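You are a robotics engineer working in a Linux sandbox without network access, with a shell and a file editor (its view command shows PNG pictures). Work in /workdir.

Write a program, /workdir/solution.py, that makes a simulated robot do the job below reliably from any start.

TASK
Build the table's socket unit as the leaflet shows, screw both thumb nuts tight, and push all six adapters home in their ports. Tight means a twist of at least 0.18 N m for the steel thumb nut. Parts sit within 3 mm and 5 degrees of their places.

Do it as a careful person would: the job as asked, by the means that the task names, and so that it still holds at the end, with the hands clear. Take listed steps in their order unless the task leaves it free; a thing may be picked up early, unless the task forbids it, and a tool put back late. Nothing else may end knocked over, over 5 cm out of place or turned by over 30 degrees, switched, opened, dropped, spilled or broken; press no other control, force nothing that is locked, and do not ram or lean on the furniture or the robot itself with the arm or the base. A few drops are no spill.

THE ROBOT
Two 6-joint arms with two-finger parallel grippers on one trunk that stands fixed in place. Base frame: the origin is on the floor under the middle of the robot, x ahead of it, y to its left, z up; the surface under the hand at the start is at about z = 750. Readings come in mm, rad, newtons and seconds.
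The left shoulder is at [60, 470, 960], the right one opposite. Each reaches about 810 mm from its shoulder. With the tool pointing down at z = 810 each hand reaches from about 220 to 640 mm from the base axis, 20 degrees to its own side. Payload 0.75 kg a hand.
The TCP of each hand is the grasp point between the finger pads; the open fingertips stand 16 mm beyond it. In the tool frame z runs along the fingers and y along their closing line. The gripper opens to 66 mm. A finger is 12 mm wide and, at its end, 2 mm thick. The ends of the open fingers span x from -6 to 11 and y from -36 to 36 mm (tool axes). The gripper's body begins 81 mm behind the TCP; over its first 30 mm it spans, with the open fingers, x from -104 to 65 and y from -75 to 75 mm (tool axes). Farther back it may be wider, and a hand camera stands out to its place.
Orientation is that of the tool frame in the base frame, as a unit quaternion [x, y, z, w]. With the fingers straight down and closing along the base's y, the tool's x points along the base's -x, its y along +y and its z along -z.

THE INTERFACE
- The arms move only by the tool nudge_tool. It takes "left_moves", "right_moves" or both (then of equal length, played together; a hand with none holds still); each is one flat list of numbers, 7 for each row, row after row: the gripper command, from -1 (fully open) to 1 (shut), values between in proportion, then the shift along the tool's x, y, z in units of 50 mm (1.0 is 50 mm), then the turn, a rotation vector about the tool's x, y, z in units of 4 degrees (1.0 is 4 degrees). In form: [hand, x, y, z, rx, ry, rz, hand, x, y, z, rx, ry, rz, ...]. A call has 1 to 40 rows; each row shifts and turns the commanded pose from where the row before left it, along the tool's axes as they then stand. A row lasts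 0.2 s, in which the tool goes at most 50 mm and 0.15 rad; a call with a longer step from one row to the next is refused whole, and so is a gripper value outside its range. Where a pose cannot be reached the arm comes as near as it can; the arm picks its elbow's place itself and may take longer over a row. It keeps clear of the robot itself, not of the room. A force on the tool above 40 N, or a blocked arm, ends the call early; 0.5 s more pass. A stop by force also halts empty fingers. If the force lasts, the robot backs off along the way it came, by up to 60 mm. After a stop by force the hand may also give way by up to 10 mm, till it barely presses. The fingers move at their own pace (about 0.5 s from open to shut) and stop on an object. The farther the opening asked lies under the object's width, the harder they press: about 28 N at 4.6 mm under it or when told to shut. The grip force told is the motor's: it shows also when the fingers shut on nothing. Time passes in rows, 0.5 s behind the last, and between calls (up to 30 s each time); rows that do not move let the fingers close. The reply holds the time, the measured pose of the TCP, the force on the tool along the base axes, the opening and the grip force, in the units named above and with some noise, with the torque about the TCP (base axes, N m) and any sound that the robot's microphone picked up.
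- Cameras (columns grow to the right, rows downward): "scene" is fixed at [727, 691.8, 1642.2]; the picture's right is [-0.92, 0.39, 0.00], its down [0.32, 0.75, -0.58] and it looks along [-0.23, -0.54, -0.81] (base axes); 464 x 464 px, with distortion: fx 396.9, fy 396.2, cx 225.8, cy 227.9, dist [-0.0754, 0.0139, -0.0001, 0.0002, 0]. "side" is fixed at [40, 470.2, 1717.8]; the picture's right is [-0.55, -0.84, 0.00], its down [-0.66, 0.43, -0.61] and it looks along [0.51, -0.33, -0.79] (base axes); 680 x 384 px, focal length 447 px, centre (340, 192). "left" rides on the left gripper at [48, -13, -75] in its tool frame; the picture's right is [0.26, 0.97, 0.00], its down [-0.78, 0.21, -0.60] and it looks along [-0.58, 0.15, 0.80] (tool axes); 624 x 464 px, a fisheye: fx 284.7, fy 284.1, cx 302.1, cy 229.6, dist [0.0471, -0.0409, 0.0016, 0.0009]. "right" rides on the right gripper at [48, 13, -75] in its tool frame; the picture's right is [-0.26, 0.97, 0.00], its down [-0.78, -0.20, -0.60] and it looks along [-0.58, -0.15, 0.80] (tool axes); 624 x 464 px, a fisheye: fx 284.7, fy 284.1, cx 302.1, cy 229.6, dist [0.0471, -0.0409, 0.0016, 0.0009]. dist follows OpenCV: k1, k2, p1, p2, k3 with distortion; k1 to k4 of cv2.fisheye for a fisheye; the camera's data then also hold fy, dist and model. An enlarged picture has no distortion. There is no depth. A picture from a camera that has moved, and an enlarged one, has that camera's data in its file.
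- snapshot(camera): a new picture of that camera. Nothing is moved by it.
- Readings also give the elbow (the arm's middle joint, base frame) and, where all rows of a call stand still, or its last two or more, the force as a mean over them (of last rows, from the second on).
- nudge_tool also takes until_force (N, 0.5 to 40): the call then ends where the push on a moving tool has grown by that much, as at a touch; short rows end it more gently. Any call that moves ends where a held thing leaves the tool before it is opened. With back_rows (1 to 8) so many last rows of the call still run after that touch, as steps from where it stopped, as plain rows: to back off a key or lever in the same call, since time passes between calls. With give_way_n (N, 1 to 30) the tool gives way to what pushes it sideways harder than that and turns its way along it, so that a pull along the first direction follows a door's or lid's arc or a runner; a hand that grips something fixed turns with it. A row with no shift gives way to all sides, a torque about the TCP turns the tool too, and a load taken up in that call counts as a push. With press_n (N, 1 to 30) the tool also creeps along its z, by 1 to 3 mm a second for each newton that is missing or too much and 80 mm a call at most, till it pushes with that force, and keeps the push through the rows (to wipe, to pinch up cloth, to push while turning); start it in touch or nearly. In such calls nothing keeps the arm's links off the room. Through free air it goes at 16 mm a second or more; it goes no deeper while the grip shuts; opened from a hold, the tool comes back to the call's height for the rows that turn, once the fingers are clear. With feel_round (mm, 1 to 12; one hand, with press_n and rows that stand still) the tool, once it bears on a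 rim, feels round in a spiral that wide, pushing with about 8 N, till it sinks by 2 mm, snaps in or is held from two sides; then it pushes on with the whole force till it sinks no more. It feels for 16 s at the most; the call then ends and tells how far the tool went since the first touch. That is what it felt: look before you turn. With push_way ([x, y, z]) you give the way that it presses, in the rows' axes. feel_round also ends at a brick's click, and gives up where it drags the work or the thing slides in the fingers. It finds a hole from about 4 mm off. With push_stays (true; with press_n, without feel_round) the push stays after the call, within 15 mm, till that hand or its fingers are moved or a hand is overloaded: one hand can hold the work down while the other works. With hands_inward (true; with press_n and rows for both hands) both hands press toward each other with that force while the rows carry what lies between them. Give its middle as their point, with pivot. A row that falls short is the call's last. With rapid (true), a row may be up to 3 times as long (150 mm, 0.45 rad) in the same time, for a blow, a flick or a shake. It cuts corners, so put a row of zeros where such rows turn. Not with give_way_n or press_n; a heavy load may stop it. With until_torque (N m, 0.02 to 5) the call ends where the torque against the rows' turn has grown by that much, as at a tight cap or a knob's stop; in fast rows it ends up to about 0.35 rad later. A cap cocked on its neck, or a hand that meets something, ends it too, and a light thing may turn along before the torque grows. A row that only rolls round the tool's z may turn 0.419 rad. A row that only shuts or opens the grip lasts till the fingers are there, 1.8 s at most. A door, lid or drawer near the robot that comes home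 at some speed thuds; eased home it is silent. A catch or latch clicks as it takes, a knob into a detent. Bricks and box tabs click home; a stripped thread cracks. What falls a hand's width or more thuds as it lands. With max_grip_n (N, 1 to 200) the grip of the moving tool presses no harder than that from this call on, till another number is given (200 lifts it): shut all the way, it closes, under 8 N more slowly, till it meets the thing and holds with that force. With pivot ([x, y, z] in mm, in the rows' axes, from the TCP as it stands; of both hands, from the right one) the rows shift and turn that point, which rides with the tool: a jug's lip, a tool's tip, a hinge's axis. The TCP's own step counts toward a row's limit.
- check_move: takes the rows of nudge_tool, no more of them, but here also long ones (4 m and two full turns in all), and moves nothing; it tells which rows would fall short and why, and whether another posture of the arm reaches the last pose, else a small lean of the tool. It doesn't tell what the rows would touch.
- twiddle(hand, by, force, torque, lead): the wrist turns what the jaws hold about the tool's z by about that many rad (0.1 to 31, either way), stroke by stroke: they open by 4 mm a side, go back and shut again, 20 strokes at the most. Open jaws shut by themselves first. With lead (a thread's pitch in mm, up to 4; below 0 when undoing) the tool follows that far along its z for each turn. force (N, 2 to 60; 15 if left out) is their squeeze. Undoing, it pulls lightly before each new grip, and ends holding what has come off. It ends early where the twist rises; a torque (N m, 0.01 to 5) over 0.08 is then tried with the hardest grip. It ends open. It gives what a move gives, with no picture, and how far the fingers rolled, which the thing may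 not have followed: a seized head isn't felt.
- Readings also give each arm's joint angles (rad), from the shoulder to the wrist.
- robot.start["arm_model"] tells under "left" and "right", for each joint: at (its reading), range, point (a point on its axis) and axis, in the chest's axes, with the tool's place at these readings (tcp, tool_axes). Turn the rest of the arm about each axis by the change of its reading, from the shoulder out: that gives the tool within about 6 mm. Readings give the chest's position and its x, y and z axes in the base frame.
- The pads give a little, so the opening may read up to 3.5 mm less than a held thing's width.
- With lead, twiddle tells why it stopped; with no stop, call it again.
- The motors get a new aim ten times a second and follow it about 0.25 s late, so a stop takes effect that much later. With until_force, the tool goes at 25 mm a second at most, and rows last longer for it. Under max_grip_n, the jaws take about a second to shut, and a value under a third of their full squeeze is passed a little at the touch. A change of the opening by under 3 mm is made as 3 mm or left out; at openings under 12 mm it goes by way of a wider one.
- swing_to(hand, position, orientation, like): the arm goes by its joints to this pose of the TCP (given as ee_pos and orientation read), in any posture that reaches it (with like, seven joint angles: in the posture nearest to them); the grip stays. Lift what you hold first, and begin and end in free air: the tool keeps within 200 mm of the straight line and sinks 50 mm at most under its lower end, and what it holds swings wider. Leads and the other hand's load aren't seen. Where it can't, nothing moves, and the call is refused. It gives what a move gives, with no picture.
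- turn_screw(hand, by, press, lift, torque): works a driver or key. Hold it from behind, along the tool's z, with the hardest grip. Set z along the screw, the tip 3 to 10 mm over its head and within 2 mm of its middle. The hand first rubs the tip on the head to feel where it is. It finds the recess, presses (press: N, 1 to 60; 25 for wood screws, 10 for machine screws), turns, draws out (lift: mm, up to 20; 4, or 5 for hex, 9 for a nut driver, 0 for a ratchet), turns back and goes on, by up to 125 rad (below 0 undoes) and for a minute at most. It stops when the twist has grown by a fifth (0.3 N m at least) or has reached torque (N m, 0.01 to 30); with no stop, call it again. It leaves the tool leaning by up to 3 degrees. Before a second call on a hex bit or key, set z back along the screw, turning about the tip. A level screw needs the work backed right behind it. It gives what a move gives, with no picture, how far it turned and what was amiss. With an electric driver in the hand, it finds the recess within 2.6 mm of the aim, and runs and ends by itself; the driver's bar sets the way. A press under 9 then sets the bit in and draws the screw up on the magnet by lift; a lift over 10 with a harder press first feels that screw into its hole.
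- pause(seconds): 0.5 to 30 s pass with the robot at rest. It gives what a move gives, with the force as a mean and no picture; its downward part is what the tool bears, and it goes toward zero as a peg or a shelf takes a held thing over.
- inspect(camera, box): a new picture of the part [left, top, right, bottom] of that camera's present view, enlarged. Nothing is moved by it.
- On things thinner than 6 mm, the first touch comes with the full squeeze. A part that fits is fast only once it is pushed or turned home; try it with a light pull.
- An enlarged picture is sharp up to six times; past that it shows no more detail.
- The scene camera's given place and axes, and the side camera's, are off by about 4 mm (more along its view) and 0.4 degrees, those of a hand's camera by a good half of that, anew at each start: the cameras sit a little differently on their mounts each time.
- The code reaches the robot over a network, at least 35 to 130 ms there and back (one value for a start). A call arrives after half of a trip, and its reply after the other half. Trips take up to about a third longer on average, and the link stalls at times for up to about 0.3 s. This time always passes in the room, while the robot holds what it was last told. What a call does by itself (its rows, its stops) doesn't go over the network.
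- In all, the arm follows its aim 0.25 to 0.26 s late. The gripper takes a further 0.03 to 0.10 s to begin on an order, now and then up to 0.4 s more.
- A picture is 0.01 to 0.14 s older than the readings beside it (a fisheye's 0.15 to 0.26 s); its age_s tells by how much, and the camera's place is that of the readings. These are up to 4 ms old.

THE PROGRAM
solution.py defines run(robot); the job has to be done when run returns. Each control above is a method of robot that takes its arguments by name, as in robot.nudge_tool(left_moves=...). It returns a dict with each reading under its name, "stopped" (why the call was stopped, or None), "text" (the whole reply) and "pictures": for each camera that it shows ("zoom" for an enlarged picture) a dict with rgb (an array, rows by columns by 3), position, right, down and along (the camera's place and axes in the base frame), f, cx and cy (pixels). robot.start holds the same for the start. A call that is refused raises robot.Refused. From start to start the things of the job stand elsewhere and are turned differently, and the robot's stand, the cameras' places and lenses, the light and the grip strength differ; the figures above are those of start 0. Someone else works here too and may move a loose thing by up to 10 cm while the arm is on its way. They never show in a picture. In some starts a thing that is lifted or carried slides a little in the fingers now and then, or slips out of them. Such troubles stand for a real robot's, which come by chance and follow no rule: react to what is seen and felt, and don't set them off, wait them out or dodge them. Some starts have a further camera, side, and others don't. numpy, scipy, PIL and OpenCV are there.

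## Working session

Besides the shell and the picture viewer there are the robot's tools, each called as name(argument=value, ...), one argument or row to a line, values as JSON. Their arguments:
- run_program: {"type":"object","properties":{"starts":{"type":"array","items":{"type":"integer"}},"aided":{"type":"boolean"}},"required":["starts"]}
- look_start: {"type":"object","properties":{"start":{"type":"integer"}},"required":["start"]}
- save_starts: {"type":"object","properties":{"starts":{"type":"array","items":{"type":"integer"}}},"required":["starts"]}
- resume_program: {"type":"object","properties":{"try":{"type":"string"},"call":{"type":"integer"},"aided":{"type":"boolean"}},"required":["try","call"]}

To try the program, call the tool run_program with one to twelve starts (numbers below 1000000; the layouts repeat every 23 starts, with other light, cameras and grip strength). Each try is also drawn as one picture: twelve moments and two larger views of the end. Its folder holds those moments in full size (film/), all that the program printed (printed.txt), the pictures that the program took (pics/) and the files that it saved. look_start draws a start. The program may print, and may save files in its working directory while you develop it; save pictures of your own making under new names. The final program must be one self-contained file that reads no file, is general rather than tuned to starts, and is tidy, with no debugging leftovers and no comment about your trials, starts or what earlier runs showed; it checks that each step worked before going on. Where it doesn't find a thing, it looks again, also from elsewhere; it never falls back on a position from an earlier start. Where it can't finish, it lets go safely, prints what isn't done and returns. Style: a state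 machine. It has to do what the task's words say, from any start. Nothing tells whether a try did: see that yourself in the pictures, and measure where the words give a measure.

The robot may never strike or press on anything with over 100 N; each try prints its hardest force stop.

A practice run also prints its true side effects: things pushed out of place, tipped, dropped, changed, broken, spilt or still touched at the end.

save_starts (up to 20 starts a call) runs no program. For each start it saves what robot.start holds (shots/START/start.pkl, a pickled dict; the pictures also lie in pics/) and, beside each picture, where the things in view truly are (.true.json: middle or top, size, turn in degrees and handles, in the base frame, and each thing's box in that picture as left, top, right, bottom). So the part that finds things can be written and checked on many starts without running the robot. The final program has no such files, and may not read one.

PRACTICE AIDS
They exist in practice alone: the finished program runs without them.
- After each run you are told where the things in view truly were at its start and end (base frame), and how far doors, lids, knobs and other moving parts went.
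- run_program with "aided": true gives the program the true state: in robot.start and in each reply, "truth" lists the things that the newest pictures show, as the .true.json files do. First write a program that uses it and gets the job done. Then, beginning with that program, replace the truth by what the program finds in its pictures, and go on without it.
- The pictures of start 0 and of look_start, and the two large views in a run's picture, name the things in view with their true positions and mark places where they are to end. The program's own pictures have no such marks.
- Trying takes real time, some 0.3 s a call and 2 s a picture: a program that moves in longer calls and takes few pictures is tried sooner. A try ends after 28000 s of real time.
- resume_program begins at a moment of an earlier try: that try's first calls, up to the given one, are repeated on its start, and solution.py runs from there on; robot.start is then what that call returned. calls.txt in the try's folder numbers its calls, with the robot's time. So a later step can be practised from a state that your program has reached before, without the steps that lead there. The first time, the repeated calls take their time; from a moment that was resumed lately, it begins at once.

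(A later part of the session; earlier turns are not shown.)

```bash
cd /workdir; cat src/80_hands.py
```

```text
# ---------------------------------------------------------------- taking parts, laying them down, fitting them in

EMPTY, PAD_GIVE, POOR_HOLD = 3.0, 1.2, 9.0


def entry_height(part):
    """How high above its seat a part is when it first can bear on a rim."""
    if part.kind == "plug":
        return PLUGS[part.colour].tip
    return {"module": RIM - BAY_FLOOR, "hood": STUD_TOP - ROOF_TOP + HOOD_ROOF, "nut": STUD_TOP - ROOF_TOP}[part.kind]


def planning_height(part):
    """How high above its seat the fingers need to bring a part."""
    return {"module": 2.5, "hood": 0.0, "nut": 6.0, "plug": 0.0}[part.kind]


class Hands(Lookout):
    """What the hands can do with a part."""

    def take(self, step):
        part, arm, grasp, rig = step.part, step.arm, step.grasp, self.rig
        twist = inverse(part.pose) @ step.source
        play, _ = finger_room(self.obstacles(part), own_obstacle(part, part.pose), step.source @ grasp.pose, grasp.width)
        arm.set_grip(grasp.width + 2 * play)
        self.travel(arm, step.source @ grasp.pose @ shift(z=-HOVER))
        if not self.look_again(arm, part):
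            part.lose(part.centre)
            raise Trouble(f"the {part.name} isn't where it was")
        if not still_possible(arm, grasp, part.pose @ twist, self.obstacles(part), own_obstacle(part, part.pose)):
            raise Trouble(f"the {part.name} needs another grasp")
        part.failed_grasps.append(grasp)
        tool = part.pose @ twist @ grasp.pose
        for distance, speed in ((22, 30), (7, 10), (0, 6)):
            rig.glide(arm, tool @ shift(z=-distance), speed)
        rig.set_opening(arm, 0)
        if not -4.0 < arm.opening - grasp.width < 6.0 + 25 * norm(rotvec(twist)):
            rig.set_opening(arm, grasp.width + 2 * play)
            raise Trouble(f"the fingers missed the {part.name}")
        guesses = [inverse(arm.tool) @ pose for pose in (part.pose @ twist, part.pose)]
        for hold in guesses:
            hold[1, 3] -= apply(hold @ grasp.pose, (0, 0, PAD))[1]
        arm.load, arm.grasp, part.in_housing, part.fast = part, grasp, None, False
        arm.load_in_view = arm.first_in_view = inverse(arm.mount) @ guesses[0]
        shut = arm.tool
        for height, speed in ((16, 8), (LIFT, 20)):
            rig.glide(arm, moved(shut, (0, 0, height)), speed, free=False)
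            self.check_hold(arm)
        self.look_at_load(arm, others=[inverse(arm.mount) @ hold for hold in guesses[1:] if norm(rotvec(twist)) > 0.01])
        part.failed_grasps.pop()

    def check_hold(self, arm):
        """Makes sure that the fingers still hold their part, if only by a thinner piece of it."""
        if arm.opening < EMPTY:
            part = arm.load
            part.lose(apply(arm.tool @ self.hold(arm), part.middle))
            arm.load, part.dropped = None, True
            raise Trouble(f"the {part.name} has left the fingers")
        if arm.opening < arm.grasp.width - 5:
            arm.grasp = Grasp(arm.grasp.pose, arm.opening + PAD_GIVE, arm.grasp.cost + POOR_HOLD)

    def look_at_load(self, arm, others=()):
        """Finds out how the part lies in the fingers."""
        self.check_hold(arm)
        part = arm.load
        for size in (1.25, 1.9):
            corners = part.middle + size * (part.corners - part.middle)
            picture = self.rig.picture(arm, apply(arm.tool @ self.hold(arm), corners))
            if self.fit_load(picture, others).support > 0.6:
                break

    def held_grasp(self, arm):
        """The grasp as it has turned out; it is the poorer, the more the part has slid."""
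        pose, planned = inverse(self.hold(arm)), arm.grasp
        slid = norm(apply(pose, (0, 0, PAD)) - apply(planned.pose, (0, 0, PAD)))
        askew = angle_between(pose[:3, 1], planned.pose[:3, 1])
        return Grasp(pose, planned.width, planned.cost + (slid / 2.5) ** 2 + (askew / rad(1.5)) ** 2)

    def let_go(self, arm, pose):
        """Opens the fingers and backs the hand away from a part that stays in this pose."""
        part, rig = arm.load, self.rig
        tool = pose @ inverse(self.hold(arm))
        play, _ = finger_room(self.obstacles(part), Obstacles([], table=False), tool, arm.grasp.width, True)
        rig.sync(arm)
        rig.set_opening(arm, arm.opening + 1 + 2 * play)
        arm.load, part.pose = None, pose
        self.back_off(arm)

    def back_off(self, arm):
        self.rig.glide(arm, moved(arm.tool @ shift(z=-20), (0, 0, 2)), 10, free=False)
        self.rig.glide(arm, moved(arm.tool @ shift(z=20 - HOVER), (0, 0, 5)), 20, rest=1, free=False)

    def withdraw(self, arm):
        """Lifts a hand that is low among the things: an empty one along its fingers, a laden one straight up."""
        if arm.load is not None:
            self.check_hold(arm)
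            height = apply(arm.tool @ self.hold(arm), arm.load.corners)[:, 2].min() - TABLE_Z
            if height < 70:
                self.rig.glide(arm, moved(arm.tool, (0, 0, max(70 - height, 15))), 10, rest=1, free=False)
            self.look_at_load(arm)
        elif self.obstacles().gaps(arm.tool, hand_balls(arm.opening))[0] < 15:
            self.back_off(arm)
        if self.surveyed:
            self.housing_may_have_slid(0.7, 2.0)

    def put_away(self, arm):
        """Lays the held part on a free spot of the table, turned as it is."""
        part, pose = arm.load, arm.tool @ self.hold(arm)
        middle = apply(pose, part.middle)
        x, y, _ = min((apply(spot, part.middle) for spot in self.spots(part)), key=lambda point: norm(point - arm.shoulder))
        yaw = heading((x, y) - arm.shoulder[:2]) - heading(middle - arm.shoulder)
        self.lay_down(arm, part.resting(frame(pose[:3, :3]), x, y, 0.0 if part.kind == "hood" else yaw))

    def lay_down(self, arm, spot):
        self.travel(arm, self.tool_over(arm, spot, LIFT))
        self.look_at_load(arm)
        tool = self.tool_over(arm, spot, 0)
        self.rig.glide(arm, moved(tool, (0, 0, 10)), 15, free=False)
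        self.check_hold(arm)
        self.rig.press(arm, moved(tool, (0, 0, -3)), 4, apply(spot, arm.load.middle), 6)
        self.let_go(arm, moved(spot, (arm.tool[:3, 3] - tool[:3, 3]) * (1, 1, 0)))

    def tool_over(self, arm, seat, height):
        return moved(seat, (0, 0, height)) @ inverse(self.hold(arm))

    def offset(self, arm, seat):
        """Where the held part is against its seat: how far beside it, and how high above it."""
        x, y, z = (inverse(seat) @ arm.tool @ self.hold(arm))[:3, 3]
        return np.hypot(x, y), z

    def sight_seat(self, arm, own_seat):
        """Where a seat lies as the camera sees it from here."""
        self.look_at_load(arm)
        picture = self.rig.picture(arm, apply(self.housing, HOUSING_CORNERS))
        housing = self.fit_housing(picture, self.load_solids(picture))
        return (self.housing if housing is None else housing) @ own_seat

    def push(self, arm, seat, height, newtons):
        """Pushes the held part down toward a height over its seat; returns the height that it has got to."""
        self.rig.press(arm, self.tool_over(arm, seat, height), newtons, seat[:3, 3])
        self.check_hold(arm)
        return self.offset(arm, seat)[1]

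    def sink(self, arm, seat, newtons):
        """Pushes the held part down for as long as it gives way; returns the height that it has got to."""
        height = self.offset(arm, seat)[1]
        for _ in range(8):
            before, height = height, self.push(arm, seat, max(height - 3, 0), newtons)
            if before - height < 0.8 or before < 3 or self.rig.snapped():
                break
        return height

    def feel(self, arm, seat):
        self.rig.feel(arm, 9, 3)
        self.check_hold(arm)
        return self.offset(arm, seat)

    def start_in(self, arm, own_seat):
        """Gets the held part past the rim of its place. Returns the seat's pose in the room."""
        part, rig = arm.load, self.rig
        entry, seat = entry_height(part), self.housing @ own_seat
        self.travel(arm, self.tool_over(arm, seat, LIFT + 3))
        self.look_at_load(arm)
        for attempt in range(7):
            if attempt:
                rig.glide(arm, moved(arm.tool, (0, 0, max(entry + 8 - self.offset(arm, seat)[1], 5))), 8, free=False)
                self.housing_may_have_slid(0.3, 1.0)
            self.check_hold(arm)
            rig.glide(arm, self.tool_over(arm, seat, entry + 20), 15)
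            rig.glide(arm, self.tool_over(arm, seat, entry + 13), 6, rest=1)
            seat = self.sight_seat(arm, own_seat)
            goal = moved(seat, (0, 0, planning_height(part)))
            if not still_possible(arm, self.held_grasp(arm), goal, self.obstacles(), own_obstacle(part, goal), True):
                raise Trouble(f"the {part.name} has shifted in the fingers")
            for height in (9, 6, 3):
                rig.glide(arm, self.tool_over(arm, seat, entry + height), 4)
            rig.glide(arm, self.tool_over(arm, seat, entry - 1), 3, free=False)
            for newtons in (3, 6, 9) if part.kind == "plug" else (3,):
                if self.push(arm, seat, entry - 2, newtons) < entry - 4 and self.offset(arm, seat)[0] < 4:
                    return seat
            if self.offset(arm, seat)[0] < 2.2 + 0.3 * attempt:
                beside, height = self.feel(arm, seat)
                if height < entry - 4 and beside < 4.5:
                    return seat
        raise Trouble(f"the {part.name} doesn't go in")

    def insert(self, arm, own_seat):
        """Fits the held part into a seat and lets go of it. Tells whether it snapped in.

        Each try makes the hold count as a poorer one, so that a part that won't go in is taken anew."""
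        part, rig = arm.load, self.rig
        rig.sounds.clear()
        arm.grasp = arm.grasp._replace(cost=arm.grasp.cost + POOR_HOLD / 2)
        seat = self.start_in(arm, own_seat)
        if part.kind == "plug":
            for newtons in (10, 15, 20, 25, 30):
                if rig.snapped() or self.sink(arm, seat, newtons) < -5:
                    break
        else:
            for _ in range(4):
                if self.sink(arm, seat, 4) < planning_height(part) + 3.5:
                    break
                self.feel(arm, seat)
        snapped = part.kind == "plug" and rig.snapped()
        self.housing_may_have_slid(0.3, 1.0)
        seat = self.sight_seat(arm, own_seat)
        beside, height = self.offset(arm, seat)
        lean = angle_between((arm.tool @ self.hold(arm))[:3, 2], Z)
        deep_enough = entry_height(part) - 3.5 if part.kind == "plug" else planning_height(part) + 4.5
        if not snapped and (beside > 4.5 or height > deep_enough or lean > rad(9)):
            raise Trouble(f"the {part.name} doesn't go all the way in")
        part.in_housing = own_seat @ shift(z=max(height, 0) if part.kind in ("nut", "plug") and not snapped else 0)
        self.let_go(arm, self.housing @ part.in_housing)
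        return snapped

    def is_in_place(self, arm, part):
        """Looks whether a part stands in its seat. A loose nut or plug may be part of the way in: notes how far."""
        self.housing_may_have_slid(0.2, 0.7)
        housing = self.fit_housing(self.rig.picture(arm, apply(self.housing, HOUSING_CORNERS)))
        own_seat = shift(z=part.seats[0][2, 3] - part.in_housing[2, 3]) @ part.in_housing
        seat = (self.housing if housing is None else housing) @ own_seat
        most = entry_height(part) if part.kind in ("nut", "plug") and not part.fast else 0.0
        corners = part.middle + (1 + 6 / part.radius) * (part.corners - part.middle)
        height = self.height_in_seat(self.rig.picture(arm, apply(seat, np.r_[corners, corners + most * Z])), part, seat, most)
        if height is None:
            return False
        part.in_housing = own_seat @ shift(z=max(height, 0))
        part.pose = self.housing @ part.in_housing
        return True

    def height_in_seat(self, picture, part, seat, most):
        """How high, up to most, a part stands in a seat; None if it fits better elsewhere, or not at all."""
        solids, middle = self.solids(part), apply(seat, part.middle)
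        doubt = spread(shift(*middle), 0.4 if part.kind == "hood" else 1.5, (1.0, 1.0, 1.5))
        fits = [fit_shape(picture, part.shape, moved(seat, height * Z), doubt, solids) for height in np.arange(0, most + 1, 3)]
        best = max(fits, key=lambda fit: fit.support - 0.004 * (fit.pose[2, 3] - seat[2, 3]))
        if part.kind != "nut":
            free = self.fit_part(picture, part, [best.pose], 6, 4.0 * min(1, 40 / part.radius))
            best = free if free.support > best.support + 0.08 else best
        miss = apply(best.pose, part.middle) - middle
        too_dark = part.tone == "white" and picture.colours(picture.pixels(body_points(part, best.pose))[None]).mean() < 0.45
        astray = norm(miss[:2]) > 4.5 or not -5 < miss[2] < most + 5 or best.pose[2, 2] < np.cos(rad(8))
        return None if best.support < 0.52 or too_dark or astray else min(miss[2], most)

    def find_in_seat(self, part):
        """Looks whether a missing part that was last seen by its seat has dropped into it."""
        seat, last_seen = self.housing @ part.seats[0], part.last_seen
        if part.pose is None and last_seen is not None and norm((last_seen - seat[:3, 3])[:2]) < 40:
            part.pose, part.in_housing = seat, part.seats[0]
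            if not self.is_in_place(self.go_near(part), part):
                part.lose(last_seen)

    def press_home(self, plug):
        """Pushes on the top of a plug that stands in its port, with shut fingers. Tells whether it snapped in."""
        rig, top = self.rig, PLUGS[plug.colour].height
        tools = np.array([shift(z=top) @ hand_pointing(rad(yaw), rad(tilt)) @ shift(z=-16)
                          for yaw in range(0, 360, 15) for tilt in range(0, 41, 5)])
        home = self.housing @ shift(*plug.in_housing[:2, 3], plug.seats[0][2, 3])
        arm, tool = self.best_tool(home @ tools, hand_balls(0), self.obstacles(plug))
        arm.set_grip(0)
        self.travel(arm, moved(tool, (0, 0, LIFT)))
        housing = self.fit_housing(rig.picture(arm, apply(self.housing, HOUSING_CORNERS)))
        if housing is not None:
            tool = housing @ inverse(self.housing) @ tool
        height = plug.pose[2, 3] - home[2, 3]
        for rise, speed in ((15, 20), (8, 6), (4, 4)):
            rig.glide(arm, moved(tool, (0, 0, height + rise)), speed)
        rig.sounds.clear()
        for newtons in (3, 8, 14, 20, 25, 30, 33):
            stopped = rig.press(arm, moved(tool, (0, 0, max(height - 2, 0))), newtons, apply(tool, (0, 0, 16)))
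            height = arm.tool[2, 3] - tool[2, 3]
            if stopped or rig.snapped() or height < -4:
                break
        rig.sync(arm)
        rig.glide(arm, moved(arm.tool, (0, 0, LIFT)), 15, rest=1, free=False)
        self.housing_may_have_slid(0.3, 1.0)
        return arm, rig.snapped()

    def best_tool(self, tools, balls, obstacles):
        """The arm and the one of the tool poses that is most upright, well within reach and clear."""
        rooms = np.array([arm.room_left(ways_in_and_out(tools)).min(1) for arm in self.arms])
        costs = np.where(rooms > 0, 10 * (1 + tools[:, 2, 2]) + np.exp(-np.abs(rooms) / 0.1), np.inf)
        index = first_clear(tools, costs.min(0), obstacles, balls, 2.0)
        if index is None:
            raise Trouble("no hand can get there")
        return self.arms[costs[:, index].argmin()], tools[index]
```

```bash
cd /workdir; cat src/90_job.py
```

```text
# ---------------------------------------------------------------- the job, as a state machine

class Job:
    """Each state is a method that does its step and returns the name of the next state."""

    PATIENCE = 12

    def __init__(self, robot):
        self.hands = Fitter(robot)
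        self.state = "calibrate"
        self.part = self.step = self.arm = None
        self.troubles = {}
        self.moved_aside = []
        self.calibrated, self.reviewed = [], False

    def run(self):
        while self.state != "end":
            try:
                self.state = getattr(self, self.state)()
            except (Trouble, Blocked, np.linalg.LinAlgError) as trouble:
                self.state = self.note(trouble)

    def note(self, trouble):
        self.troubles.setdefault(self.part, []).extend([str(trouble)] * getattr(trouble, "weight", 1))
        if self.state in ("give_up", "finish"):
            return "finish" if self.state == "give_up" else "report"
        return "recover" if len(self.troubles[self.part]) < self.PATIENCE else "give_up"

    def holder(self):
        return next((arm for arm in self.hands.arms if arm.load is not None), None)

    def calibrate(self):
        for arm in self.hands.arms:
            if arm not in self.calibrated:
                self.hands.calibrate(arm)
                self.calibrated.append(arm)
        return "survey"

    def survey(self):
        self.hands.survey()
        return "choose"

    def choose(self):
        """The first part in the leaflet's order that isn't done, and what it needs next."""
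        self.part = next((part for part in self.hands.parts if not part.done), None)
        if self.part is None:
            return "review"
        if self.holder() is not None:
            return "plan"
        if self.part.pose is None:
            return "find"
        return "plan" if self.part.in_housing is None else "check"

    def find(self):
        if self.part.dropped:
            self.hands.find_in_seat(self.part)
        self.hands.find([self.part], self.part.last_seen)
        self.hands.find_in_seat(self.part)
        if self.part.pose is None:
            raise Trouble(f"the {self.part.name} wasn't found", 4)
        return "choose"

    def plan(self):
        """Finds the next carry: of the part itself, or of one that is in its way."""
        hands, arm = self.hands, self.holder()
        if arm is not None:
            hands.check_hold(arm)
            arm.grasp = hands.held_grasp(arm)
            parts = [arm.load]
        else:
            near = [part for part in hands.neighbours(self.part, 40) if part not in self.moved_aside]
            leaning = [part for part in hands.neighbours(self.part, 5) if part in near and part.leans()]
            parts = [*leaning, self.part, *near[:2]]
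        for part in parts:
            steps = self.carries(part, arm)
            if steps is not None:
                self.step, self.arm = steps[0], steps[0].arm
                return "take" if arm is None else "insert" if self.step.last and part is self.part else "lay_down"
        if arm is None:
            self.part.lose(self.part.centre)
        raise Trouble(f"no way was found to handle the {self.part.name}")

    def carries(self, part, arm):
        hands, held = self.hands, None if arm is None else (arm, arm.grasp)
        if part is not self.part:
            return plan_carries(part, hands.arms, hands.spots(part, aside=True), [], hands.obstacles(part), held)
        goals = [moved(hands.housing @ seat, (0, 0, planning_height(part))) for seat in part.seats]
        return plan_carries(part, hands.arms, goals, hands.spots(part), hands.obstacles(part), held)

    def take(self):
        self.hands.take(self.step)
        return "plan"

    def lay_down(self):
        self.hands.lay_down(self.arm, self.step.goal)
        if self.step.part is not self.part:
            self.moved_aside.append(self.step.part)
        return "choose"

    def insert(self):
        goal = inverse(self.hands.housing) @ self.step.goal
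        self.part.fast = self.hands.insert(self.arm, min(self.part.seats, key=lambda seat: norm(seat[:3, 0] - goal[:3, 0])))
        return "check"

    def check(self):
        """Looks whether the part is in its seat; if it doesn't seem so, once more from a better place."""
        part, hands = self.part, self.hands
        at_hand = self.arm is not None and (hands.in_reach_of_view(self.arm, part) or hands.in_plain_view(self.arm, part))
        if not (at_hand and hands.is_in_place(self.arm, part)):
            self.arm = hands.go_near(part)
            if not hands.is_in_place(self.arm, part):
                self.doubt_place(part)
                raise Trouble(f"the {part.name} isn't in its place", 2)
        if part.kind in ("nut", "plug") and not part.fast:
            return "tighten" if part.kind == "nut" else "press_home"
        part.done = True
        return "choose"

    def doubt_place(self, part):
        """Decides how to go on with a part that isn't seen in its seat. One that may be fast is never pulled at."""
        if part.kind == "nut" and part.fast:
            part.fast = False
        elif part.kind == "nut" or part.fast or not self.hands.look_again(self.arm, part):
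            part.lose(part.centre)
        else:
            part.in_housing = None

    def tighten(self):
        self.arm, self.part.fast = self.hands.tighten(self.part), True
        return "check"

    def press_home(self):
        self.arm, self.part.fast = self.hands.press_home(self.part)
        if not self.part.fast:
            self.part.in_housing = None
            raise Trouble(f"the {self.part.name} doesn't snap in", 2)
        return "check"

    def review(self):
        """Has each adapter checked once more, as later ones may have disturbed it."""
        if self.reviewed:
            return "finish"
        self.reviewed = True
        for part in self.hands.parts:
            part.done = part.kind != "plug"
        return "choose"

    def recover(self):
        """Gets the hands out from among the things, to start afresh."""
        for arm in self.hands.arms:
            self.hands.withdraw(arm)
        if len(self.calibrated) < len(self.hands.arms):
            return "calibrate"
        return "choose" if self.hands.surveyed else "survey"

    def give_up(self):
        arm = self.holder()
        if arm is not None:
            self.hands.withdraw(arm)
            self.hands.put_away(arm)
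        return "finish"

    def finish(self):
        for arm in self.hands.arms:
            self.hands.withdraw(arm)
            self.hands.swing(arm, PARKED, 0)
        return "report"

    def report(self):
        left = [part.name for part in self.hands.parts if not part.done]
        if left:
            print(f"Not done: {', '.join(left)}. The last trouble: {self.troubles[self.part][-1]}.")
        else:
            print("The socket unit is built, both nuts are tight and all six adapters are home.")
        return "end"


def run(robot):
    Job(robot).run()
```

```bash
cd /workdir; cat src/55_things.py src/60_plan.py
```

```text
# ---------------------------------------------------------------- the parts, and ways to hold them

PAD = 10.0
HALF_TURN = turn(Z, np.pi)
UPRIGHT, ON_FRONT, ON_BACK = np.eye(4), turn(X, np.pi / 2), turn(X, -np.pi / 2)
ON_LEFT, ON_RIGHT, UPSIDE_DOWN = turn(Y, np.pi / 2), turn(Y, -np.pi / 2), turn(X, np.pi)
Grasp = namedtuple("Grasp", "pose width cost")
Grasp.__doc__ = "The tool's pose in a part's axes, the width between the fingers, and how poor a hold it is."


def pinch(point, yaw, tilt):
    """The tool with its pads on a point of a part."""
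    return shift(*point) @ hand_pointing(rad(yaw), rad(tilt)) @ shift(z=-PAD)


def module_grasps(colour):
    """By the body; or, where room or reach is short, by the near end of the head."""
    grasps = []
    for yaw, tilt in itertools.product((0, 90, 180, 270), range(-180, 180, 5)):
        lengthwise, cost = yaw % 180 == 0, (min(abs(tilt), 65) / 45) ** 2
        width, length = (MODULE_DEPTH, MODULE_WIDTH[colour])[::1 if lengthwise else -1]
        grasps.append(Grasp(pinch((0, 0, 25.5), yaw, tilt), width, cost))
        if 30 <= abs(tilt) <= 65:
            near = -np.sign(tilt) * (length / 2 - 11.5) * apply(turn(Z, rad(yaw)), X)
            head = HEAD_DEPTH if lengthwise else width - 4
            grasps.append(Grasp(pinch(near + (0, 0, 33 + 6 * np.cos(rad(tilt)) + 4 * np.sin(rad(abs(tilt)))), yaw, tilt), head, cost + 2))
    return grasps


def plug_grasps(colour):
    """Those from which the hand's camera sees the plug end on cost more."""
    width, depth, height, _ = PLUGS[colour]
    grasps = []
    for yaw, tilt, part in itertools.product((0, 90, 180, 270), range(-130, 131, 5), (0.5, 0.72)):
        thin, pose = yaw % 180 == 0, pinch((0, 0, part * height), yaw, tilt)
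        end_on = np.exp(-((tilt + 30) / 25) ** 2)
        cost = (min(abs(tilt), 65) / 55) ** 2 + 0.3 * (part > 0.6) + 0.2 * (not thin) + 1.2 * end_on
        if abs(tilt) <= 65 or not thin:
            grasps.append(Grasp(pose, depth if thin else width, cost))
        if not thin and part == 0.5 and abs(tilt) >= 30 and depth < 20:
            grasps.append(Grasp(shift(y=(depth / 2 - 10) * np.sign(pose[1, 2])) @ pose, width, cost + 1))
    if colour in CHARGERS:
        for face, yaw, tilt in itertools.product((ON_FRONT, ON_BACK), (0, 180), range(-50, 51, 5)):
            pose = shift(z=height / 2) @ inverse(face) @ pinch((0, 0, 7.5), yaw, tilt)
            grasps.append(Grasp(pose, height, 3 + (tilt / 45) ** 2))
    return grasps


def nut_grasps():
    return [Grasp(pinch((0, 0, 11), yaw, tilt), 2 * NUT_RADIUS, (min(abs(tilt), 60) / 40) ** 2)
            for yaw, tilt in itertools.product(range(0, 360, 15), (0, *range(-50, 51, 20), -130, -90, 90, 130))]


def hood_grasps():
    """Across both sides, or by one rim with a finger in a window."""
    rim, grasps = HOOD_Y - HOOD_RIM / 2, []
    for yaw, tilt in itertools.product((0, 180), range(-55, 56, 5)):
        grasps.append(Grasp(pinch((0, 0, 12), yaw, tilt), 2 * HOOD_Y, (tilt / 45) ** 2))
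        for x, y in itertools.product((-22, -16, 16), (-rim, rim)):
            grasps.append(Grasp(pinch((x, y, 15), yaw, tilt), HOOD_RIM, 2 + (tilt / 45) ** 2 + (x / 20) ** 2))
    return grasps


class Thing:
    """Something on the table, made of boxes. Its pose is None till it is found."""

    def __init__(self, shape, more_boxes=()):
        self.shape = shape
        self.boxes = shape.boxes + [np.array(box, float) for box in more_boxes]
        self.corners = np.concatenate([box_corners(low, high) for low, high in self.boxes])
        self.middle = (shape.boxes[0][0] + shape.boxes[-1][1]) / 2
        self.radius = np.linalg.norm(self.corners - self.middle, axis=1).max()
        self.pose = None

    @property
    def centre(self):
        return apply(self.pose, self.middle)

    def placed_boxes(self):
        return [(self.pose, low, high) for low, high in self.boxes]

    def solids(self):
        return [planes_in(self.pose, planes) for planes in self.shape.solids]


class Tray(Thing):
    """A tray with slots, given by the colours of the parts that belong in them."""

    def __init__(self, kind, blocks, pins, slots):
        shape = Shape(4.0)
        for low, high in blocks:
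            shape.block(low, high, foot=False)
        super().__init__(shape.done(), [((x - 2.5, y - 2.5, 0), (x + 2.5, y + 2.5, 20)) for x, y in pins])
        self.kind, self.slots = kind, slots

    def place_under(self, parts):
        """Takes the pose that puts most of the parts in their slots, if two or more are."""
        parts = [part for part in parts if part.kind == self.kind and part.colour in self.slots and part.pose[2, 2] > 0.9]
        slots = np.array([(*self.slots[part.colour], 0) for part in parts], float)
        places = np.array([(*part.pose[:2, 3], TABLE_Z) for part in parts])
        best = 1.0
        for i, j in itertools.combinations(range(len(parts)), 2):
            yaw = heading(places[j] - places[i]) - heading(slots[j] - slots[i])
            pose = shift(*(places[i] + places[j]) / 2) @ turn(Z, yaw) @ shift(*-(slots[i] + slots[j]) / 2)
            lined_up = np.array([abs(part.pose[:3, 0] @ pose[:3, 0]) > np.cos(rad(7)) for part in parts])
            score = (lined_up * np.maximum(0, 1 - (np.linalg.norm(apply(pose, slots) - places, axis=1) / 8) ** 2)).sum()
            if score > best:
                best, self.pose = score, pose


PLUG_TRAY_TOP = 24.5


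def all_trays():
    return [Tray("module", [((-45, -37, 0), (135, 213, 10))], [],
                 {"white": (0, 0), "green": (95, 0), "yellow": (-5, 90), "red": (90, 90), "blue": (-15, 180),
                  "orange": (40, 180), "black": (95, 180)}),
            Tray("plug", [((-45, -112, 0), (135, -35, 8)), ((-45, -35, 0), (135, 135, PLUG_TRAY_TOP))], [(0, -80), (85, -80)],
                 {"blue": (0, 0), "orange": (0, 55), "green": (90, 55), "yellow": (90, 105)})]


class Part(Thing):
    """A thing to be built in. Its seats are given in the housing's axes; so is its pose once it sits in one."""

    def __init__(self, kind, colour, shape, grasps, seats):
        tips = []
        if kind == "plug":
            width, depth, _, tip = PLUGS[colour]
            tips = [((-0.35 * width, -0.2 * depth, -tip), (0.35 * width, 0.2 * depth, 0))]
        super().__init__(shape, tips)
        self.kind, self.colour, self.grasps, self.seats = kind, colour, grasps, seats
        self.name = f"{colour} {kind}"
        self.tone = "steel" if kind == "nut" else colour
        self.pieces = hood_pieces() if kind == "hood" else [] if kind == "nut" else shape.boxes
        self.balls = np.concatenate([box_balls(np.eye(4), low, high, 7.0 if kind == "hood" else 4.0)
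                                     for low, high in self.boxes])
        self.in_housing = self.last_seen = None
        self.sure = self.fast = self.done = self.dropped = False
        self.failed_grasps = []

    def lose(self, point):
        self.pose, self.in_housing, self.last_seen = None, None, point
        self.done = self.dropped = False

    def leans(self):
        """Whether it rests on none of its faces."""
        return self.kind != "nut" and np.abs(self.pose[2, :3]).max() < np.cos(rad(7))

    def resting(self, face, x, y, yaw, level=TABLE_Z):
        """The part's pose as it lies on one of its faces with its middle over a point."""
        pose = turn(Z, yaw) @ face @ shift(*-self.middle)
        return moved(pose, (x, y, level - apply(pose, self.corners)[:, 2].min()))

    def ways_of_lying(self):
        """Poses over the room's origin: the usual ones, those that lean on something, and those after a fall."""
        def turns(faces, span, level=TABLE_Z):
            return [self.resting(face, 0, 0, rad(yaw), level) for face in faces
                    for yaw in np.arange(0, span, min(12, 550 / self.radius))]

        if self.kind == "hood":
            return turns([UPRIGHT], 360), [], []
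        if self.kind == "nut":
            return turns([UPRIGHT], 1) + turns([ON_FRONT], 360), [], turns([UPSIDE_DOWN], 1)
        if self.kind == "module":
            return turns([UPRIGHT], 180), [], turns([ON_FRONT, ON_LEFT], 360) + turns([UPSIDE_DOWN], 180)
        flat, fallen = turns([ON_FRONT], 360), turns([ON_LEFT], 360) + turns([UPSIDE_DOWN], 180)
        standing = turns([UPRIGHT], 180, TABLE_Z + PLUG_TRAY_TOP - PLUGS[self.colour].tip)
        leans = [X * angle for angle in (-28, -12, 12, 28)] + [Y * angle for angle in (-60, -36, -14, 14, 36, 60)]
        leaning = turns([frame(rot(rad(lean))) @ ON_FRONT for lean in leans], 360)
        return (flat + standing, leaning, fallen) if self.colour in CHARGERS else (standing, [], flat + fallen)

    def turned(self, pose, axis, angle):
        """The pose turned about the part's middle, round an axis of the room."""
        middle = apply(pose, self.middle)
        return shift(*middle) @ turn(axis, angle) @ shift(*-middle) @ pose


def all_parts():
    """The parts in the leaflet's order."""
    def either_way(x, z):
        return [shift(x, 0, z), shift(x, 0, z) @ HALF_TURN]

    def any_way(x, z):
        return [shift(x, 0, z) @ turn(Z, rad(yaw)) for yaw in range(0, 360, 30)]

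    return ([Part("module", colour, module_shape(colour), module_grasps(colour), either_way(x, BAY_FLOOR))
             for colour, x in BAYS.items()]
            + [Part("hood", "grey", hood_shape(), hood_grasps(), [shift(z=ROOF_TOP - HOOD_TOP)])]
            + [Part("nut", place, nut_shape(), nut_grasps(), any_way(x, ROOF_TOP))
               for place, x in (("right", STUD_X), ("left", -STUD_X))]
            + [Part("plug", colour, plug_shape(colour), plug_grasps(colour), either_way(BAYS[colour], BAY_FLOOR + MODULE_TOP))
               for colour in PLUGS])
# ---------------------------------------------------------------- planning how a part gets to its place

HOVER, LIFT = 50.0, 45.0
Step = namedtuple("Step", "part arm grasp source goal last")
Step.__doc__ = """One carry of a part: the arm and its grasp, the part's pose once the fingers have shut on it,
its pose afterwards, and whether that is the last of its chain."""


def ways_in_and_out(tools):
    """For each tool pose: itself, backed off along the fingers, and lifted."""
    backed = [tools @ shift(z=-distance) for distance in (0, 12, 28, HOVER)]
    lifted = [shift(z=height) @ tools for height in (15, LIFT)]
    return np.stack(backed + lifted, 1)


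def finger_room(obstacles, own, tool, width, leaving=False):
    """The best play for each finger beside a part, and the gap that the hand then has on its way.

    A hand that is only leaving the part needs less play."""
    bonus = 3.0 * leaving
    poses = ways_in_and_out(tool[None])[0]
    lifted = obstacles.gaps(poses[4:], hand_balls(width), 12).min()
    best = (-np.inf, 0.0)
    for play in (11.0, 7.0, 4.0, 1.5):
        if min(play + bonus, lifted) > best[0]:
            balls = hand_balls(min(width + 2 * play, FULL_OPENING))
            near = min(play, own.gaps(poses[:3], balls, 12).min()) + bonus
            best = max(best, (min(obstacles.gaps(poses[:4], balls, 12).min(), near, lifted), play))
    return best[1], best[0]


def own_obstacle(part, pose):
    return Obstacles([(pose, low, high) for low, high in part.pieces], table=False)


class Stance:
    """What each grasp costs an arm on a part in one pose. Gaps are worked out when they are asked for."""

    def __init__(self, arm, grasps, pose, obstacles, own, seated=False, extra=0.0):
        self.arm, self.grasps, self.pose, self.obstacles, self.own, self.seated = arm, grasps, pose, obstacles, own, seated
        self.tools = pose @ np.array([grasp.pose for grasp in grasps])
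        slope = np.degrees(np.arccos(np.clip(-self.tools[:, 2, 2], -1, 1)))
        room = np.full(len(grasps), -1.0)
        room[slope < 66] = arm.room_left(ways_in_and_out(self.tools[slope < 66])).min(1)
        self.costs = np.where(room > 0, extra + 1.5 * np.exp(-np.abs(room) / 0.1) + (slope / 60) ** 4, np.inf)
        self.checked = ~np.isfinite(self.costs)

    def check(self, index):
        """Adds the cost of a tight gap; tells whether that had been done before."""
        if self.checked[index]:
            return True
        _, gap = finger_room(self.obstacles, self.own, self.tools[index], self.grasps[index].width, self.seated)
        gap += 1.5 * self.seated
        self.costs[index] += 6 * np.exp(-gap / 1.5) if gap > 0.6 else np.inf
        self.checked[index] = True
        return False


def still_possible(arm, grasp, pose, obstacles, own, seated=False):
    """Whether a planned grasp can be kept on a part in this pose; it may use up the plan's margins."""
    tool = pose @ grasp.pose
    return (arm.room_left(ways_in_and_out(tool[None])).min() > -0.012
            and finger_room(obstacles, own, tool, grasp.width, seated)[1] > -0.5 - 2.0 * seated)


def distrust(part, grasp):
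    """The cost of being like grasps that have failed on this part."""
    return sum(3 * np.exp(-(angle_between(grasp.pose[:3, 2], failed.pose[:3, 2]) / rad(15)) ** 2)
               for failed in part.failed_grasps
               if failed.width == grasp.width and norm(grasp.pose[:3, 3] - failed.pose[:3, 3]) < 15)


def twisted_poses(part):
    """Poses into which shutting fingers can turn a part, each with its cost."""
    if part.kind == "nut":
        return [(part.pose, 0.0)]
    if part.kind == "hood":
        rims = [shift(0, side * (HOOD_Y - HOOD_RIM / 2), HOOD_TOP - 3) for side in (-1, 1)]
        return [(part.pose, 0.0)] + [
            (part.pose @ rim @ turn(X, -np.sign(rim[1, 3]) * rad(angle)) @ inverse(rim), (angle / 20) ** 2)
            for rim in rims for angle in (10, 18, 25, 32)]
    return [(part.turned(part.pose, Z, rad(angle)), (angle / 11) ** 2) for angle in (0, -7, 7, -14, 14, -21, 21)]


def plan_carries(part, arms, goals, spots, obstacles, held=None, most=3):
    """The cheapest chain of carries from where the part lies to one of the goals, by way of the spots.

    If the part is in a hand already, held is that arm with its grasp."""
    grasps = part.grasps + ([held[1]] if held else [])
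    own = np.array([grasp.cost for grasp in grasps])

    def place(pose, true_pose, **options):
        return [Stance(arm, grasps, pose, obstacles, own_obstacle(part, true_pose), **options) for arm in arms]

    def table(places):
        return np.array([[stance.costs for stance in stances] for stances in places], np.float32).reshape(len(places), -1)

    if held:
        starts = [place(np.eye(4), np.eye(4))]
        for stance in starts[0]:
            stance.costs[:], stance.checked[:] = np.inf, True
        starts[0][arms.index(held[0])].costs[-1] = 0
    else:
        doubts = np.array([distrust(part, grasp) for grasp in grasps])
        starts = [place(pose, part.pose, extra=cost + doubts) for pose, cost in twisted_poses(part)]
    ends = [place(goal, goal, seated=True) for goal in goals]
    stops, best = [], (np.inf, None)
    for count in range(1, most + 1):
        if best[0] < 4.0 * count + 2.0 or (count > 1 and not spots):
            break
        if count == 2:
            stops = [place(spot, spot) for spot in spots]
        layers = [starts] + [stops] * (count - 1) + [ends]
        while True:
            total, trail = np.zeros(len(starts)), []
            for k in range(count):
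                picked = total[:, None] + table(layers[k])
                weights = np.tile(own, len(arms)) * (1.0 if k == count - 1 else 0.3) + 4.0
                sums = picked.min(0) + weights + table(layers[k + 1])
                total = sums.min(1)
                trail.append((sums.argmin(1), picked.argmin(0)))
            if not total.min() < best[0]:
                break
            index, steps, sure = int(total.argmin()), [], True
            for k in reversed(range(count)):
                choice = trail[k][0][index]
                side, number = divmod(int(choice), len(grasps))
                target = layers[k + 1][index][side]
                index = trail[k][1][choice]
                source = layers[k][index][side]
                sure &= source.check(number) & target.check(number)
                steps.insert(0, Step(part, arms[side], grasps[number], source.pose, target.pose, k == count - 1))
            if sure:
                best = (total.min(), steps)
                break
    return best[1]
```

```bash
cd /workdir; cat src/70_bench.py src/85_nuts.py
```

```text
# ---------------------------------------------------------------- what stands on the table, and moving among it

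PARKED = np.array([0.2, -0.3, 1.75, 0.0, 1.5, 0.3])
HOUSING_BOXES = [((-162.4, -44.8, 0), (162.4, 44.8, 3.5)), ((-153.5, -26.2, 0), (153.5, 26.2, RIM))] + [
    ((x - half, -half, 0), (x + half, half, top))
    for x in (-STUD_X, STUD_X) for half, top in ((6.5, COLLAR_TOP), (3.0, STUD_TOP))]
HOUSING_CORNERS = box_corners((-162, -45, 0), (162, 45, RIM))
TRUNK = (np.eye(4), (-300, -330, TABLE_Z), (125, 330, 1300))
UNSURVEYED = (np.eye(4), (340, -600, TABLE_Z), (900, 600, TABLE_Z + 80))
LOW_THINGS = (np.eye(4), (200, -600, TABLE_Z), (900, 600, TABLE_Z + 38))
BACK_OF_TABLE = (np.eye(4), (660, -330, TABLE_Z), (900, 330, TABLE_Z + 350))
LEAFLET_BOXES = [(shift(y=150) @ turn(X, -rad(15)), (-195, 0, 0), (195, 20, 340)), (np.eye(4), (-195, 150, 0), (195, 345, 5))]


class Trouble(Exception):
    """A step didn't work out and has to be thought over. Its weight tells how much patience it uses up."""

    def __init__(self, text, weight=1):
        super().__init__(text)
        self.weight = weight


class Bench:
    """Knows where things are, and takes the hands and cameras to them."""

    def __init__(self, robot):
        self.rig = Rig(robot)
        self.arms, self.calibration = self.rig.arms, self.rig.calibration
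        self.parts, self.trays = all_parts(), all_trays()
        self.housing_shape = housing_shape()
        self.fixtures = [BACK_OF_TABLE]
        self.surveyed = False

    @property
    def housing(self):
        return self.calibration.housing

    def part(self, colour, kind):
        return next(part for part in self.parts if (part.colour, part.kind) == (colour, kind))

    def lying(self, *skip):
        held = [arm.load for arm in self.arms]
        return [part for part in self.parts if part.pose is not None and part not in skip and part not in held]

    def fixed_boxes(self):
        return self.fixtures + [TRUNK] + [(self.housing, *box) for box in HOUSING_BOXES if self.housing is not None]

    def known(self, *skip):
        return self.lying(*skip) + [tray for tray in self.trays if tray.pose is not None and tray not in skip]

    def obstacles(self, *skip, more=()):
        boxes = [box for thing in self.known(*skip) for box in thing.placed_boxes()]
        return Obstacles([*self.fixed_boxes(), *boxes, *more] + [UNSURVEYED] * (not self.surveyed))

    def solids(self, *skip):
        """What can hide a part from a camera."""
        return box_solids(self.fixed_boxes(), -0.4) + [planes for thing in self.known(*skip) for planes in thing.solids()]

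    @staticmethod
    def hold(arm):
        """The pose of the held part in the tool's axes."""
        return arm.mount @ arm.load_in_view

    def balls(self, arm):
        balls = hand_balls(arm.opening)
        if arm.load is not None:
            own = arm.load.balls
            balls = np.r_[balls, np.c_[apply(self.hold(arm), own[:, :3]), own[:, 3]]]
        return balls

    def travel(self, arm, goal, rest=1):
        """Takes a hand to a pose, or to joint angles, once the other hand is out of the way."""
        for other in self.arms:
            if other is not arm and np.abs(other.joints - PARKED).max() > 0.2:
                self.swing(other, PARKED, 0)
        self.swing(arm, arm.joints_for(goal) if goal.shape == (4, 4) else goal, rest)

    def swing(self, arm, joints, rest):
        """Goes high over the table where it can. A hand that is hemmed in rises first."""
        if np.isnan(joints).any():
            raise Blocked("a pose is out of reach")
        for _ in range(3):
            for obstacles in (self.obstacles(more=[LOW_THINGS]), self.obstacles()):
                stops = route(arm, arm.joints, joints, obstacles, self.balls(arm))
                if stops is not None:
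                    self.rig.follow(arm, [q for a, b in zip(stops, stops[1:]) for q in self.rig.sweep(arm, a, b)], rest)
                    return
            self.rig.glide(arm, moved(arm.tool, (0, 0, 30)), 15)
        raise Blocked("no clear way was found")

    def spots(self, part, aside=False):
        """Poses in which a part can be laid down on the bare table, to be taken anew or to be out of the way."""
        obstacles, hood = self.obstacles(part), part.kind == "hood"
        places = np.array([shift(x, y, TABLE_Z + 8) for x in range(270, 421, 25) for y in range(-300, 301, 25)])
        reach = balls_filling((-45, -175, -8), (45, 175, 8), 8) if hood else np.array([(0, 0, 0, part.radius + 12)])
        obstacles.table = False
        gaps = obstacles.gaps(places, reach, 30)
        wishes = [(330, 90), (330, -90)] if hood else [(310, 0), (310, 90), (310, -90), (310, 220), (310, -220)]
        if aside:
            wishes = [(300, 300), (300, -300)]
        costs = [np.linalg.norm(places[:, :2, 3] - wish, axis=1) - 4 * gaps + 1e4 * (gaps < 0) for wish in wishes]
        points = {tuple(places[cost.argmin(), :2, 3]) for cost in costs if cost.min() < 5e3}
        faces = [ON_FRONT, ON_BACK] if part.kind == "plug" else [UPRIGHT]
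        if part.kind == "module" and part.pose is not None and part.pose[2, 2] < -0.5:
            faces += [ON_LEFT, ON_RIGHT]
        yaws = (-90, 90) if hood else (0,) if part.kind == "nut" else range(0, 360, 30)
        return [part.resting(face, x, y, rad(yaw)) for face in faces for x, y in sorted(points) for yaw in yaws]

    def neighbours(self, part, reach):
        """The loose parts that lie within reach of a part, the nearest first."""
        own = Obstacles(part.placed_boxes(), table=False)
        gaps = {other: own.gaps(other.pose, other.balls, reach)[0] for other in self.lying(part) if other.in_housing is None}
        return sorted((other for other in gaps if gaps[other] < reach), key=gaps.get)

    def fit_housing(self, picture, solids=(), least=0.6):
        """Where the housing lies as this picture sees it; the calibration learns from that."""
        solids = [*solids, *(planes for part in self.lying() for planes in part.solids())]
        fit = fit_shape(picture, self.housing_shape, self.housing, picture.housing_doubt, solids)
        if fit.support < 0.88:
            afresh = self.fit_by_labels(picture, solids)
            if afresh.support > max(fit.support + 0.08, 0.8):
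                fit = afresh
                if self.surveyed:
                    self.housing_may_have_slid(10.0, 30.0)
        if fit.support < least or fit.count < 40:
            return None
        seen = inverse(picture.pose) @ fit.pose
        self.learn_housing(picture, fit)
        return picture.pose @ seen

    def fit_by_labels(self, picture, solids):
        fits = [fit_shape(picture, self.housing_shape, guess, spread(guess, (5, 5, 4), (8, 8, 25)), solids)
                for guess in label_rows(picture, TABLE_Z)]
        return max([NO_FIT] + [fit for fit in fits if fit.count > 150], key=lambda fit: fit.support)

    def housing_may_have_slid(self, degrees, mm):
        self.calibration.restart(self.housing, degrees, mm)

    def learn_housing(self, picture, fit):
        self.calibration.add(picture, fit)
        for part in self.parts:
            if part.in_housing is not None:
                part.pose = self.housing @ part.in_housing

    def fit_part(self, picture, part, poses, reach, degrees=(1.0, 1.0, 4.0), depth=3.0, most=3, fine=False):
        """The best fit of a part that lies within reach of one of the poses, which share their middle."""
        solids, middle = self.solids(part), apply(poses[0], part.middle)
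        view = Overhead(picture, middle, 1.6 * part.radius + reach, part.radius / (80 if fine else 36), solids)
        fits = [NO_FIT._replace(pose=poses[0])]
        for _, pose in view.search(part.shape, poses, reach, most):
            middle = apply(pose, part.middle)
            ray = np.r_[0, 0, 0, depth * unit(middle - picture.pose[:3, 3])]
            doubt = spread(shift(*middle), degrees, 0.03 * part.radius) + np.outer(ray, ray)
            fits.append(fit_shape(picture, part.shape, pose, doubt, solids, tries=16))
        return max(fits, key=lambda fit: fit.support)

    def look_again(self, arm, part, reach=14):
        """Fits a part near where it was, from where the hand is. Tells whether it is there."""
        corners = part.middle + (1 + reach / part.radius) * (part.corners - part.middle)
        picture = self.rig.picture(arm, apply(part.pose, corners))
        angles = (0, -2, 2) if part.kind == "hood" else (0, -10, 10)
        fit = self.fit_part(picture, part, [part.turned(part.pose, Z, rad(angle)) for angle in angles], reach)
        if fit.support > 0.5:
            part.pose = fit.pose
        return fit.support > 0.5

    def fit_load(self, picture, others=()):
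        """Fits the held part: at first as if it had hardly moved in the fingers, at last as if it had slid or swung.

        A fit that strays from the hold as it was taken has to be the better by a handicap."""
        arm, part, solids = picture.arm, picture.arm.load, self.solids()
        pads, latest = picture.pose @ inverse(arm.mount) @ shift(z=PAD), picture.pose @ arm.load_in_view
        taken = [picture.pose @ guess for guess in (arm.first_in_view, *others)]
        ribs_show = part.kind == "hood" and latest[2, 3] > TABLE_Z + 35
        near = [latest] * (arm.load_in_view is not arm.first_in_view) + [latest @ shift(x=mm) for mm in (-6, -3, 3, 6) if ribs_show]
        ways = [way - (way @ pads[:3, 1]) * pads[:3, 1] for way in (-Z, pads[:3, 2])]
        slid = [moved(pads @ turn(Y, rad(angle)) @ inverse(pads) @ latest, step) for angle in (0, -15, 15, -30, 30)
                for step in (0 * Z, *(mm * way for way in ways for mm in (6, 13)))]
        tight, loose = spread(pads, (0.7, 2.0, 0.7), (1.5, 0.8, 1.5)), spread(pads, (3.0, 12.0, 3.0), (4.0, 1.0, 4.0))
        caution = 0.08 if part.kind == "plug" and part.colour not in CHARGERS else 0.01
        score, best, strayed = -1.0, NO_FIT, False
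        for guesses, doubt, handicap, enough in ((taken, tight, 0.0, 1.0), (near, tight, caution, 0.72),
                                                 ([latest], loose, caution + 0.1, 0.62), (slid, loose / 3, caution + 0.2, 0.0)):
            for guess in guesses:
                fit = fit_shape(picture, part.shape, guess, doubt, solids, widest=90)
                if fit.support - handicap > score and fit.count >= 0.6 * best.count:
                    score, best, strayed = fit.support - handicap, fit, guess is not taken[0] and guess is not latest or doubt is not tight
            if score > enough:
                break
        if best.support > 0.45:
            arm.load_in_view = inverse(picture.pose) @ best.pose
            if strayed:
                arm.first_in_view = arm.load_in_view
        return best

    def load_solids(self, picture):
        return [planes_in(picture.pose @ picture.arm.load_in_view, planes) for planes in picture.arm.load.shape.solids]
# ---------------------------------------------------------------- screwing the thumb nuts down

STROKE_STEP = 7.5
NUT_PLAY = 2 * NUT_RADIUS + 9
TIGHT, FIRM = 0.18, 0.25


def twist_felt(arm):
    """The torque against a clockwise turn of the tool, with the wrist's own friction in it."""
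    return float(-arm.torque @ arm.tool[:3, 2])


class Fitter(Hands):
    """Turns a nut stroke by stroke. Where the hand can't stand upright over a stud, it circles it aslant."""

    def stroke_for(self, nut):
        """An arm, and a row of its tool's poses that turns clockwise round a nut on its stud."""
        obstacles, stud = self.obstacles(nut), self.housing @ shift(*nut.seats[0][:2, 3])
        best = (np.inf, None, None)
        for arm, tilt, tips in itertools.product(self.arms, range(-40, 41, 5), (5.0, 9.0)):
            level = ROOF_TOP + tips + (16 - PAD) * np.cos(rad(tilt)) + 5.5 * np.sin(rad(abs(tilt)))
            tools = np.array([stud @ pinch((0, 0, level), yaw, tilt) for yaw in np.arange(360, -181, -STROKE_STEP)])
            room = arm.room_left(ways_in_and_out(tools)).min(1)
            room[room > 0] *= obstacles.gaps(tools[room > 0], hand_balls(NUT_PLAY), 5) > 1
            joints = arm.joints_for(tools)
            for count in (17, 13, 11, 9, 7):
                rooms, rows = sliding_window_view(room, count).min(1), sliding_window_view(joints, count, 0)
                even = (rooms > 0.01) & (np.nan_to_num(np.abs(np.diff(rows)), nan=9).max((1, 2)) < 0.4)
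                costs = ((tilt / 25) ** 2 + np.exp(-np.abs(rooms) / 0.08) + 14 / count + 0.08 * tips
                         + 8 * np.ptp(rows[:, 1], axis=1))
                first = np.where(even, costs, np.inf).argmin()
                if even[first] and costs[first] < best[0]:
                    best = (costs[first], arm, tools[first:first + count])
        if best[1] is None:
            raise Trouble(f"the {nut.name} is out of reach")
        return best[1:]

    def grip_nut(self, arm, nut, tool, way_there):
        """Comes down on the nut from the end of a way, and shuts the fingers on it."""
        down = [arm.joints_for(moved(tool, (0, 0, height))) for height in (5, 3, 1.5, 0.5, 0)]
        self.rig.follow(arm, [*way_there, *down])
        self.rig.set_opening(arm, 0)
        if abs(arm.opening + PAD_GIVE - 2 * NUT_RADIUS) > 2:
            if arm.opening < 2 * HUB_RADIUS - 5:
                nut.lose(nut.centre)
            self.rig.set_opening(arm, NUT_PLAY)
            raise Trouble(f"the fingers missed the {nut.name}")

    def run_down(self, arm, tools):
        """Makes one stroke. Returns the twist at its end, or None if a rising twist has stopped it."""
        path = list(arm.joints_for(tools))
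        stopped = self.rig.wind(arm, path[0], path[1:], 3.0, 1, until_torque=0.15)
        return None if stopped else twist_felt(arm)

    def pull_tight(self, arm, tools, friction):
        """Turns on in small steps, over a whole ridge of the knurl, till the twist is firm. Returns its highest."""
        before, twists, highest = arm.joints_for(tools[0]), [0.0], 0.0
        for step in np.arange(1, 12) * 3 / STROKE_STEP:
            joints = arm.joints_for(between(tools[int(step)], tools[int(step) + 1], step % 1))
            if self.rig.wind(arm, before, [joints], 4.0, 2):
                break
            twists.append(twist_felt(arm) - friction)
            before, highest = joints, max(highest, np.mean(twists[-2:]))
            if highest > FIRM:
                break
        return highest

    def tighten(self, nut):
        """Turns a nut down its stud till two pulls in a row find it tight. Returns the arm that did it."""
        rig = self.rig
        arm, tools = self.stroke_for(nut)
        arm.set_grip(NUT_PLAY)
        self.travel(arm, tools[0] @ shift(z=-HOVER))
        housing = self.fit_housing(rig.picture(arm, apply(self.housing, HOUSING_CORNERS)))
        if housing is not None:
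            tools = housing @ inverse(self.housing) @ tools
        raised = shift(z=7) @ tools
        rig.glide(arm, raised[0] @ shift(z=-18), 20)
        way_there = rig.line(arm, arm.tool, raised[0], 8)
        free_twists, bearing, tight_pulls = [0.08], False, 0
        for _ in range(round(11 * 360 / STROKE_STEP / (len(tools) - 1))):
            self.grip_nut(arm, nut, tools[0], way_there)
            friction = np.median(free_twists)
            if bearing:
                twist = self.pull_tight(arm, tools, friction)
                bearing, tight_pulls = twist > 0.6 * TIGHT, (tight_pulls + 1) * (twist >= TIGHT)
            else:
                twist = self.run_down(arm, tools)
                bearing = twist is None or twist > friction + 0.15
                free_twists += [] if bearing else [twist]
            reached = np.abs(arm.joints_for(tools) - arm.joints).max(1).argmin()
            if bearing or not arm.aim_known:
                rig.sync(arm)
            rig.set_opening(arm, NUT_PLAY)
            if tight_pulls == 2:
                self.back_off(arm)
                self.housing_may_have_slid(2.0, 4.0)
                return arm
            way_there = list(arm.joints_for(raised[reached::-1]))
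        raise Trouble(f"the {nut.name} doesn't get tight", 4)
```

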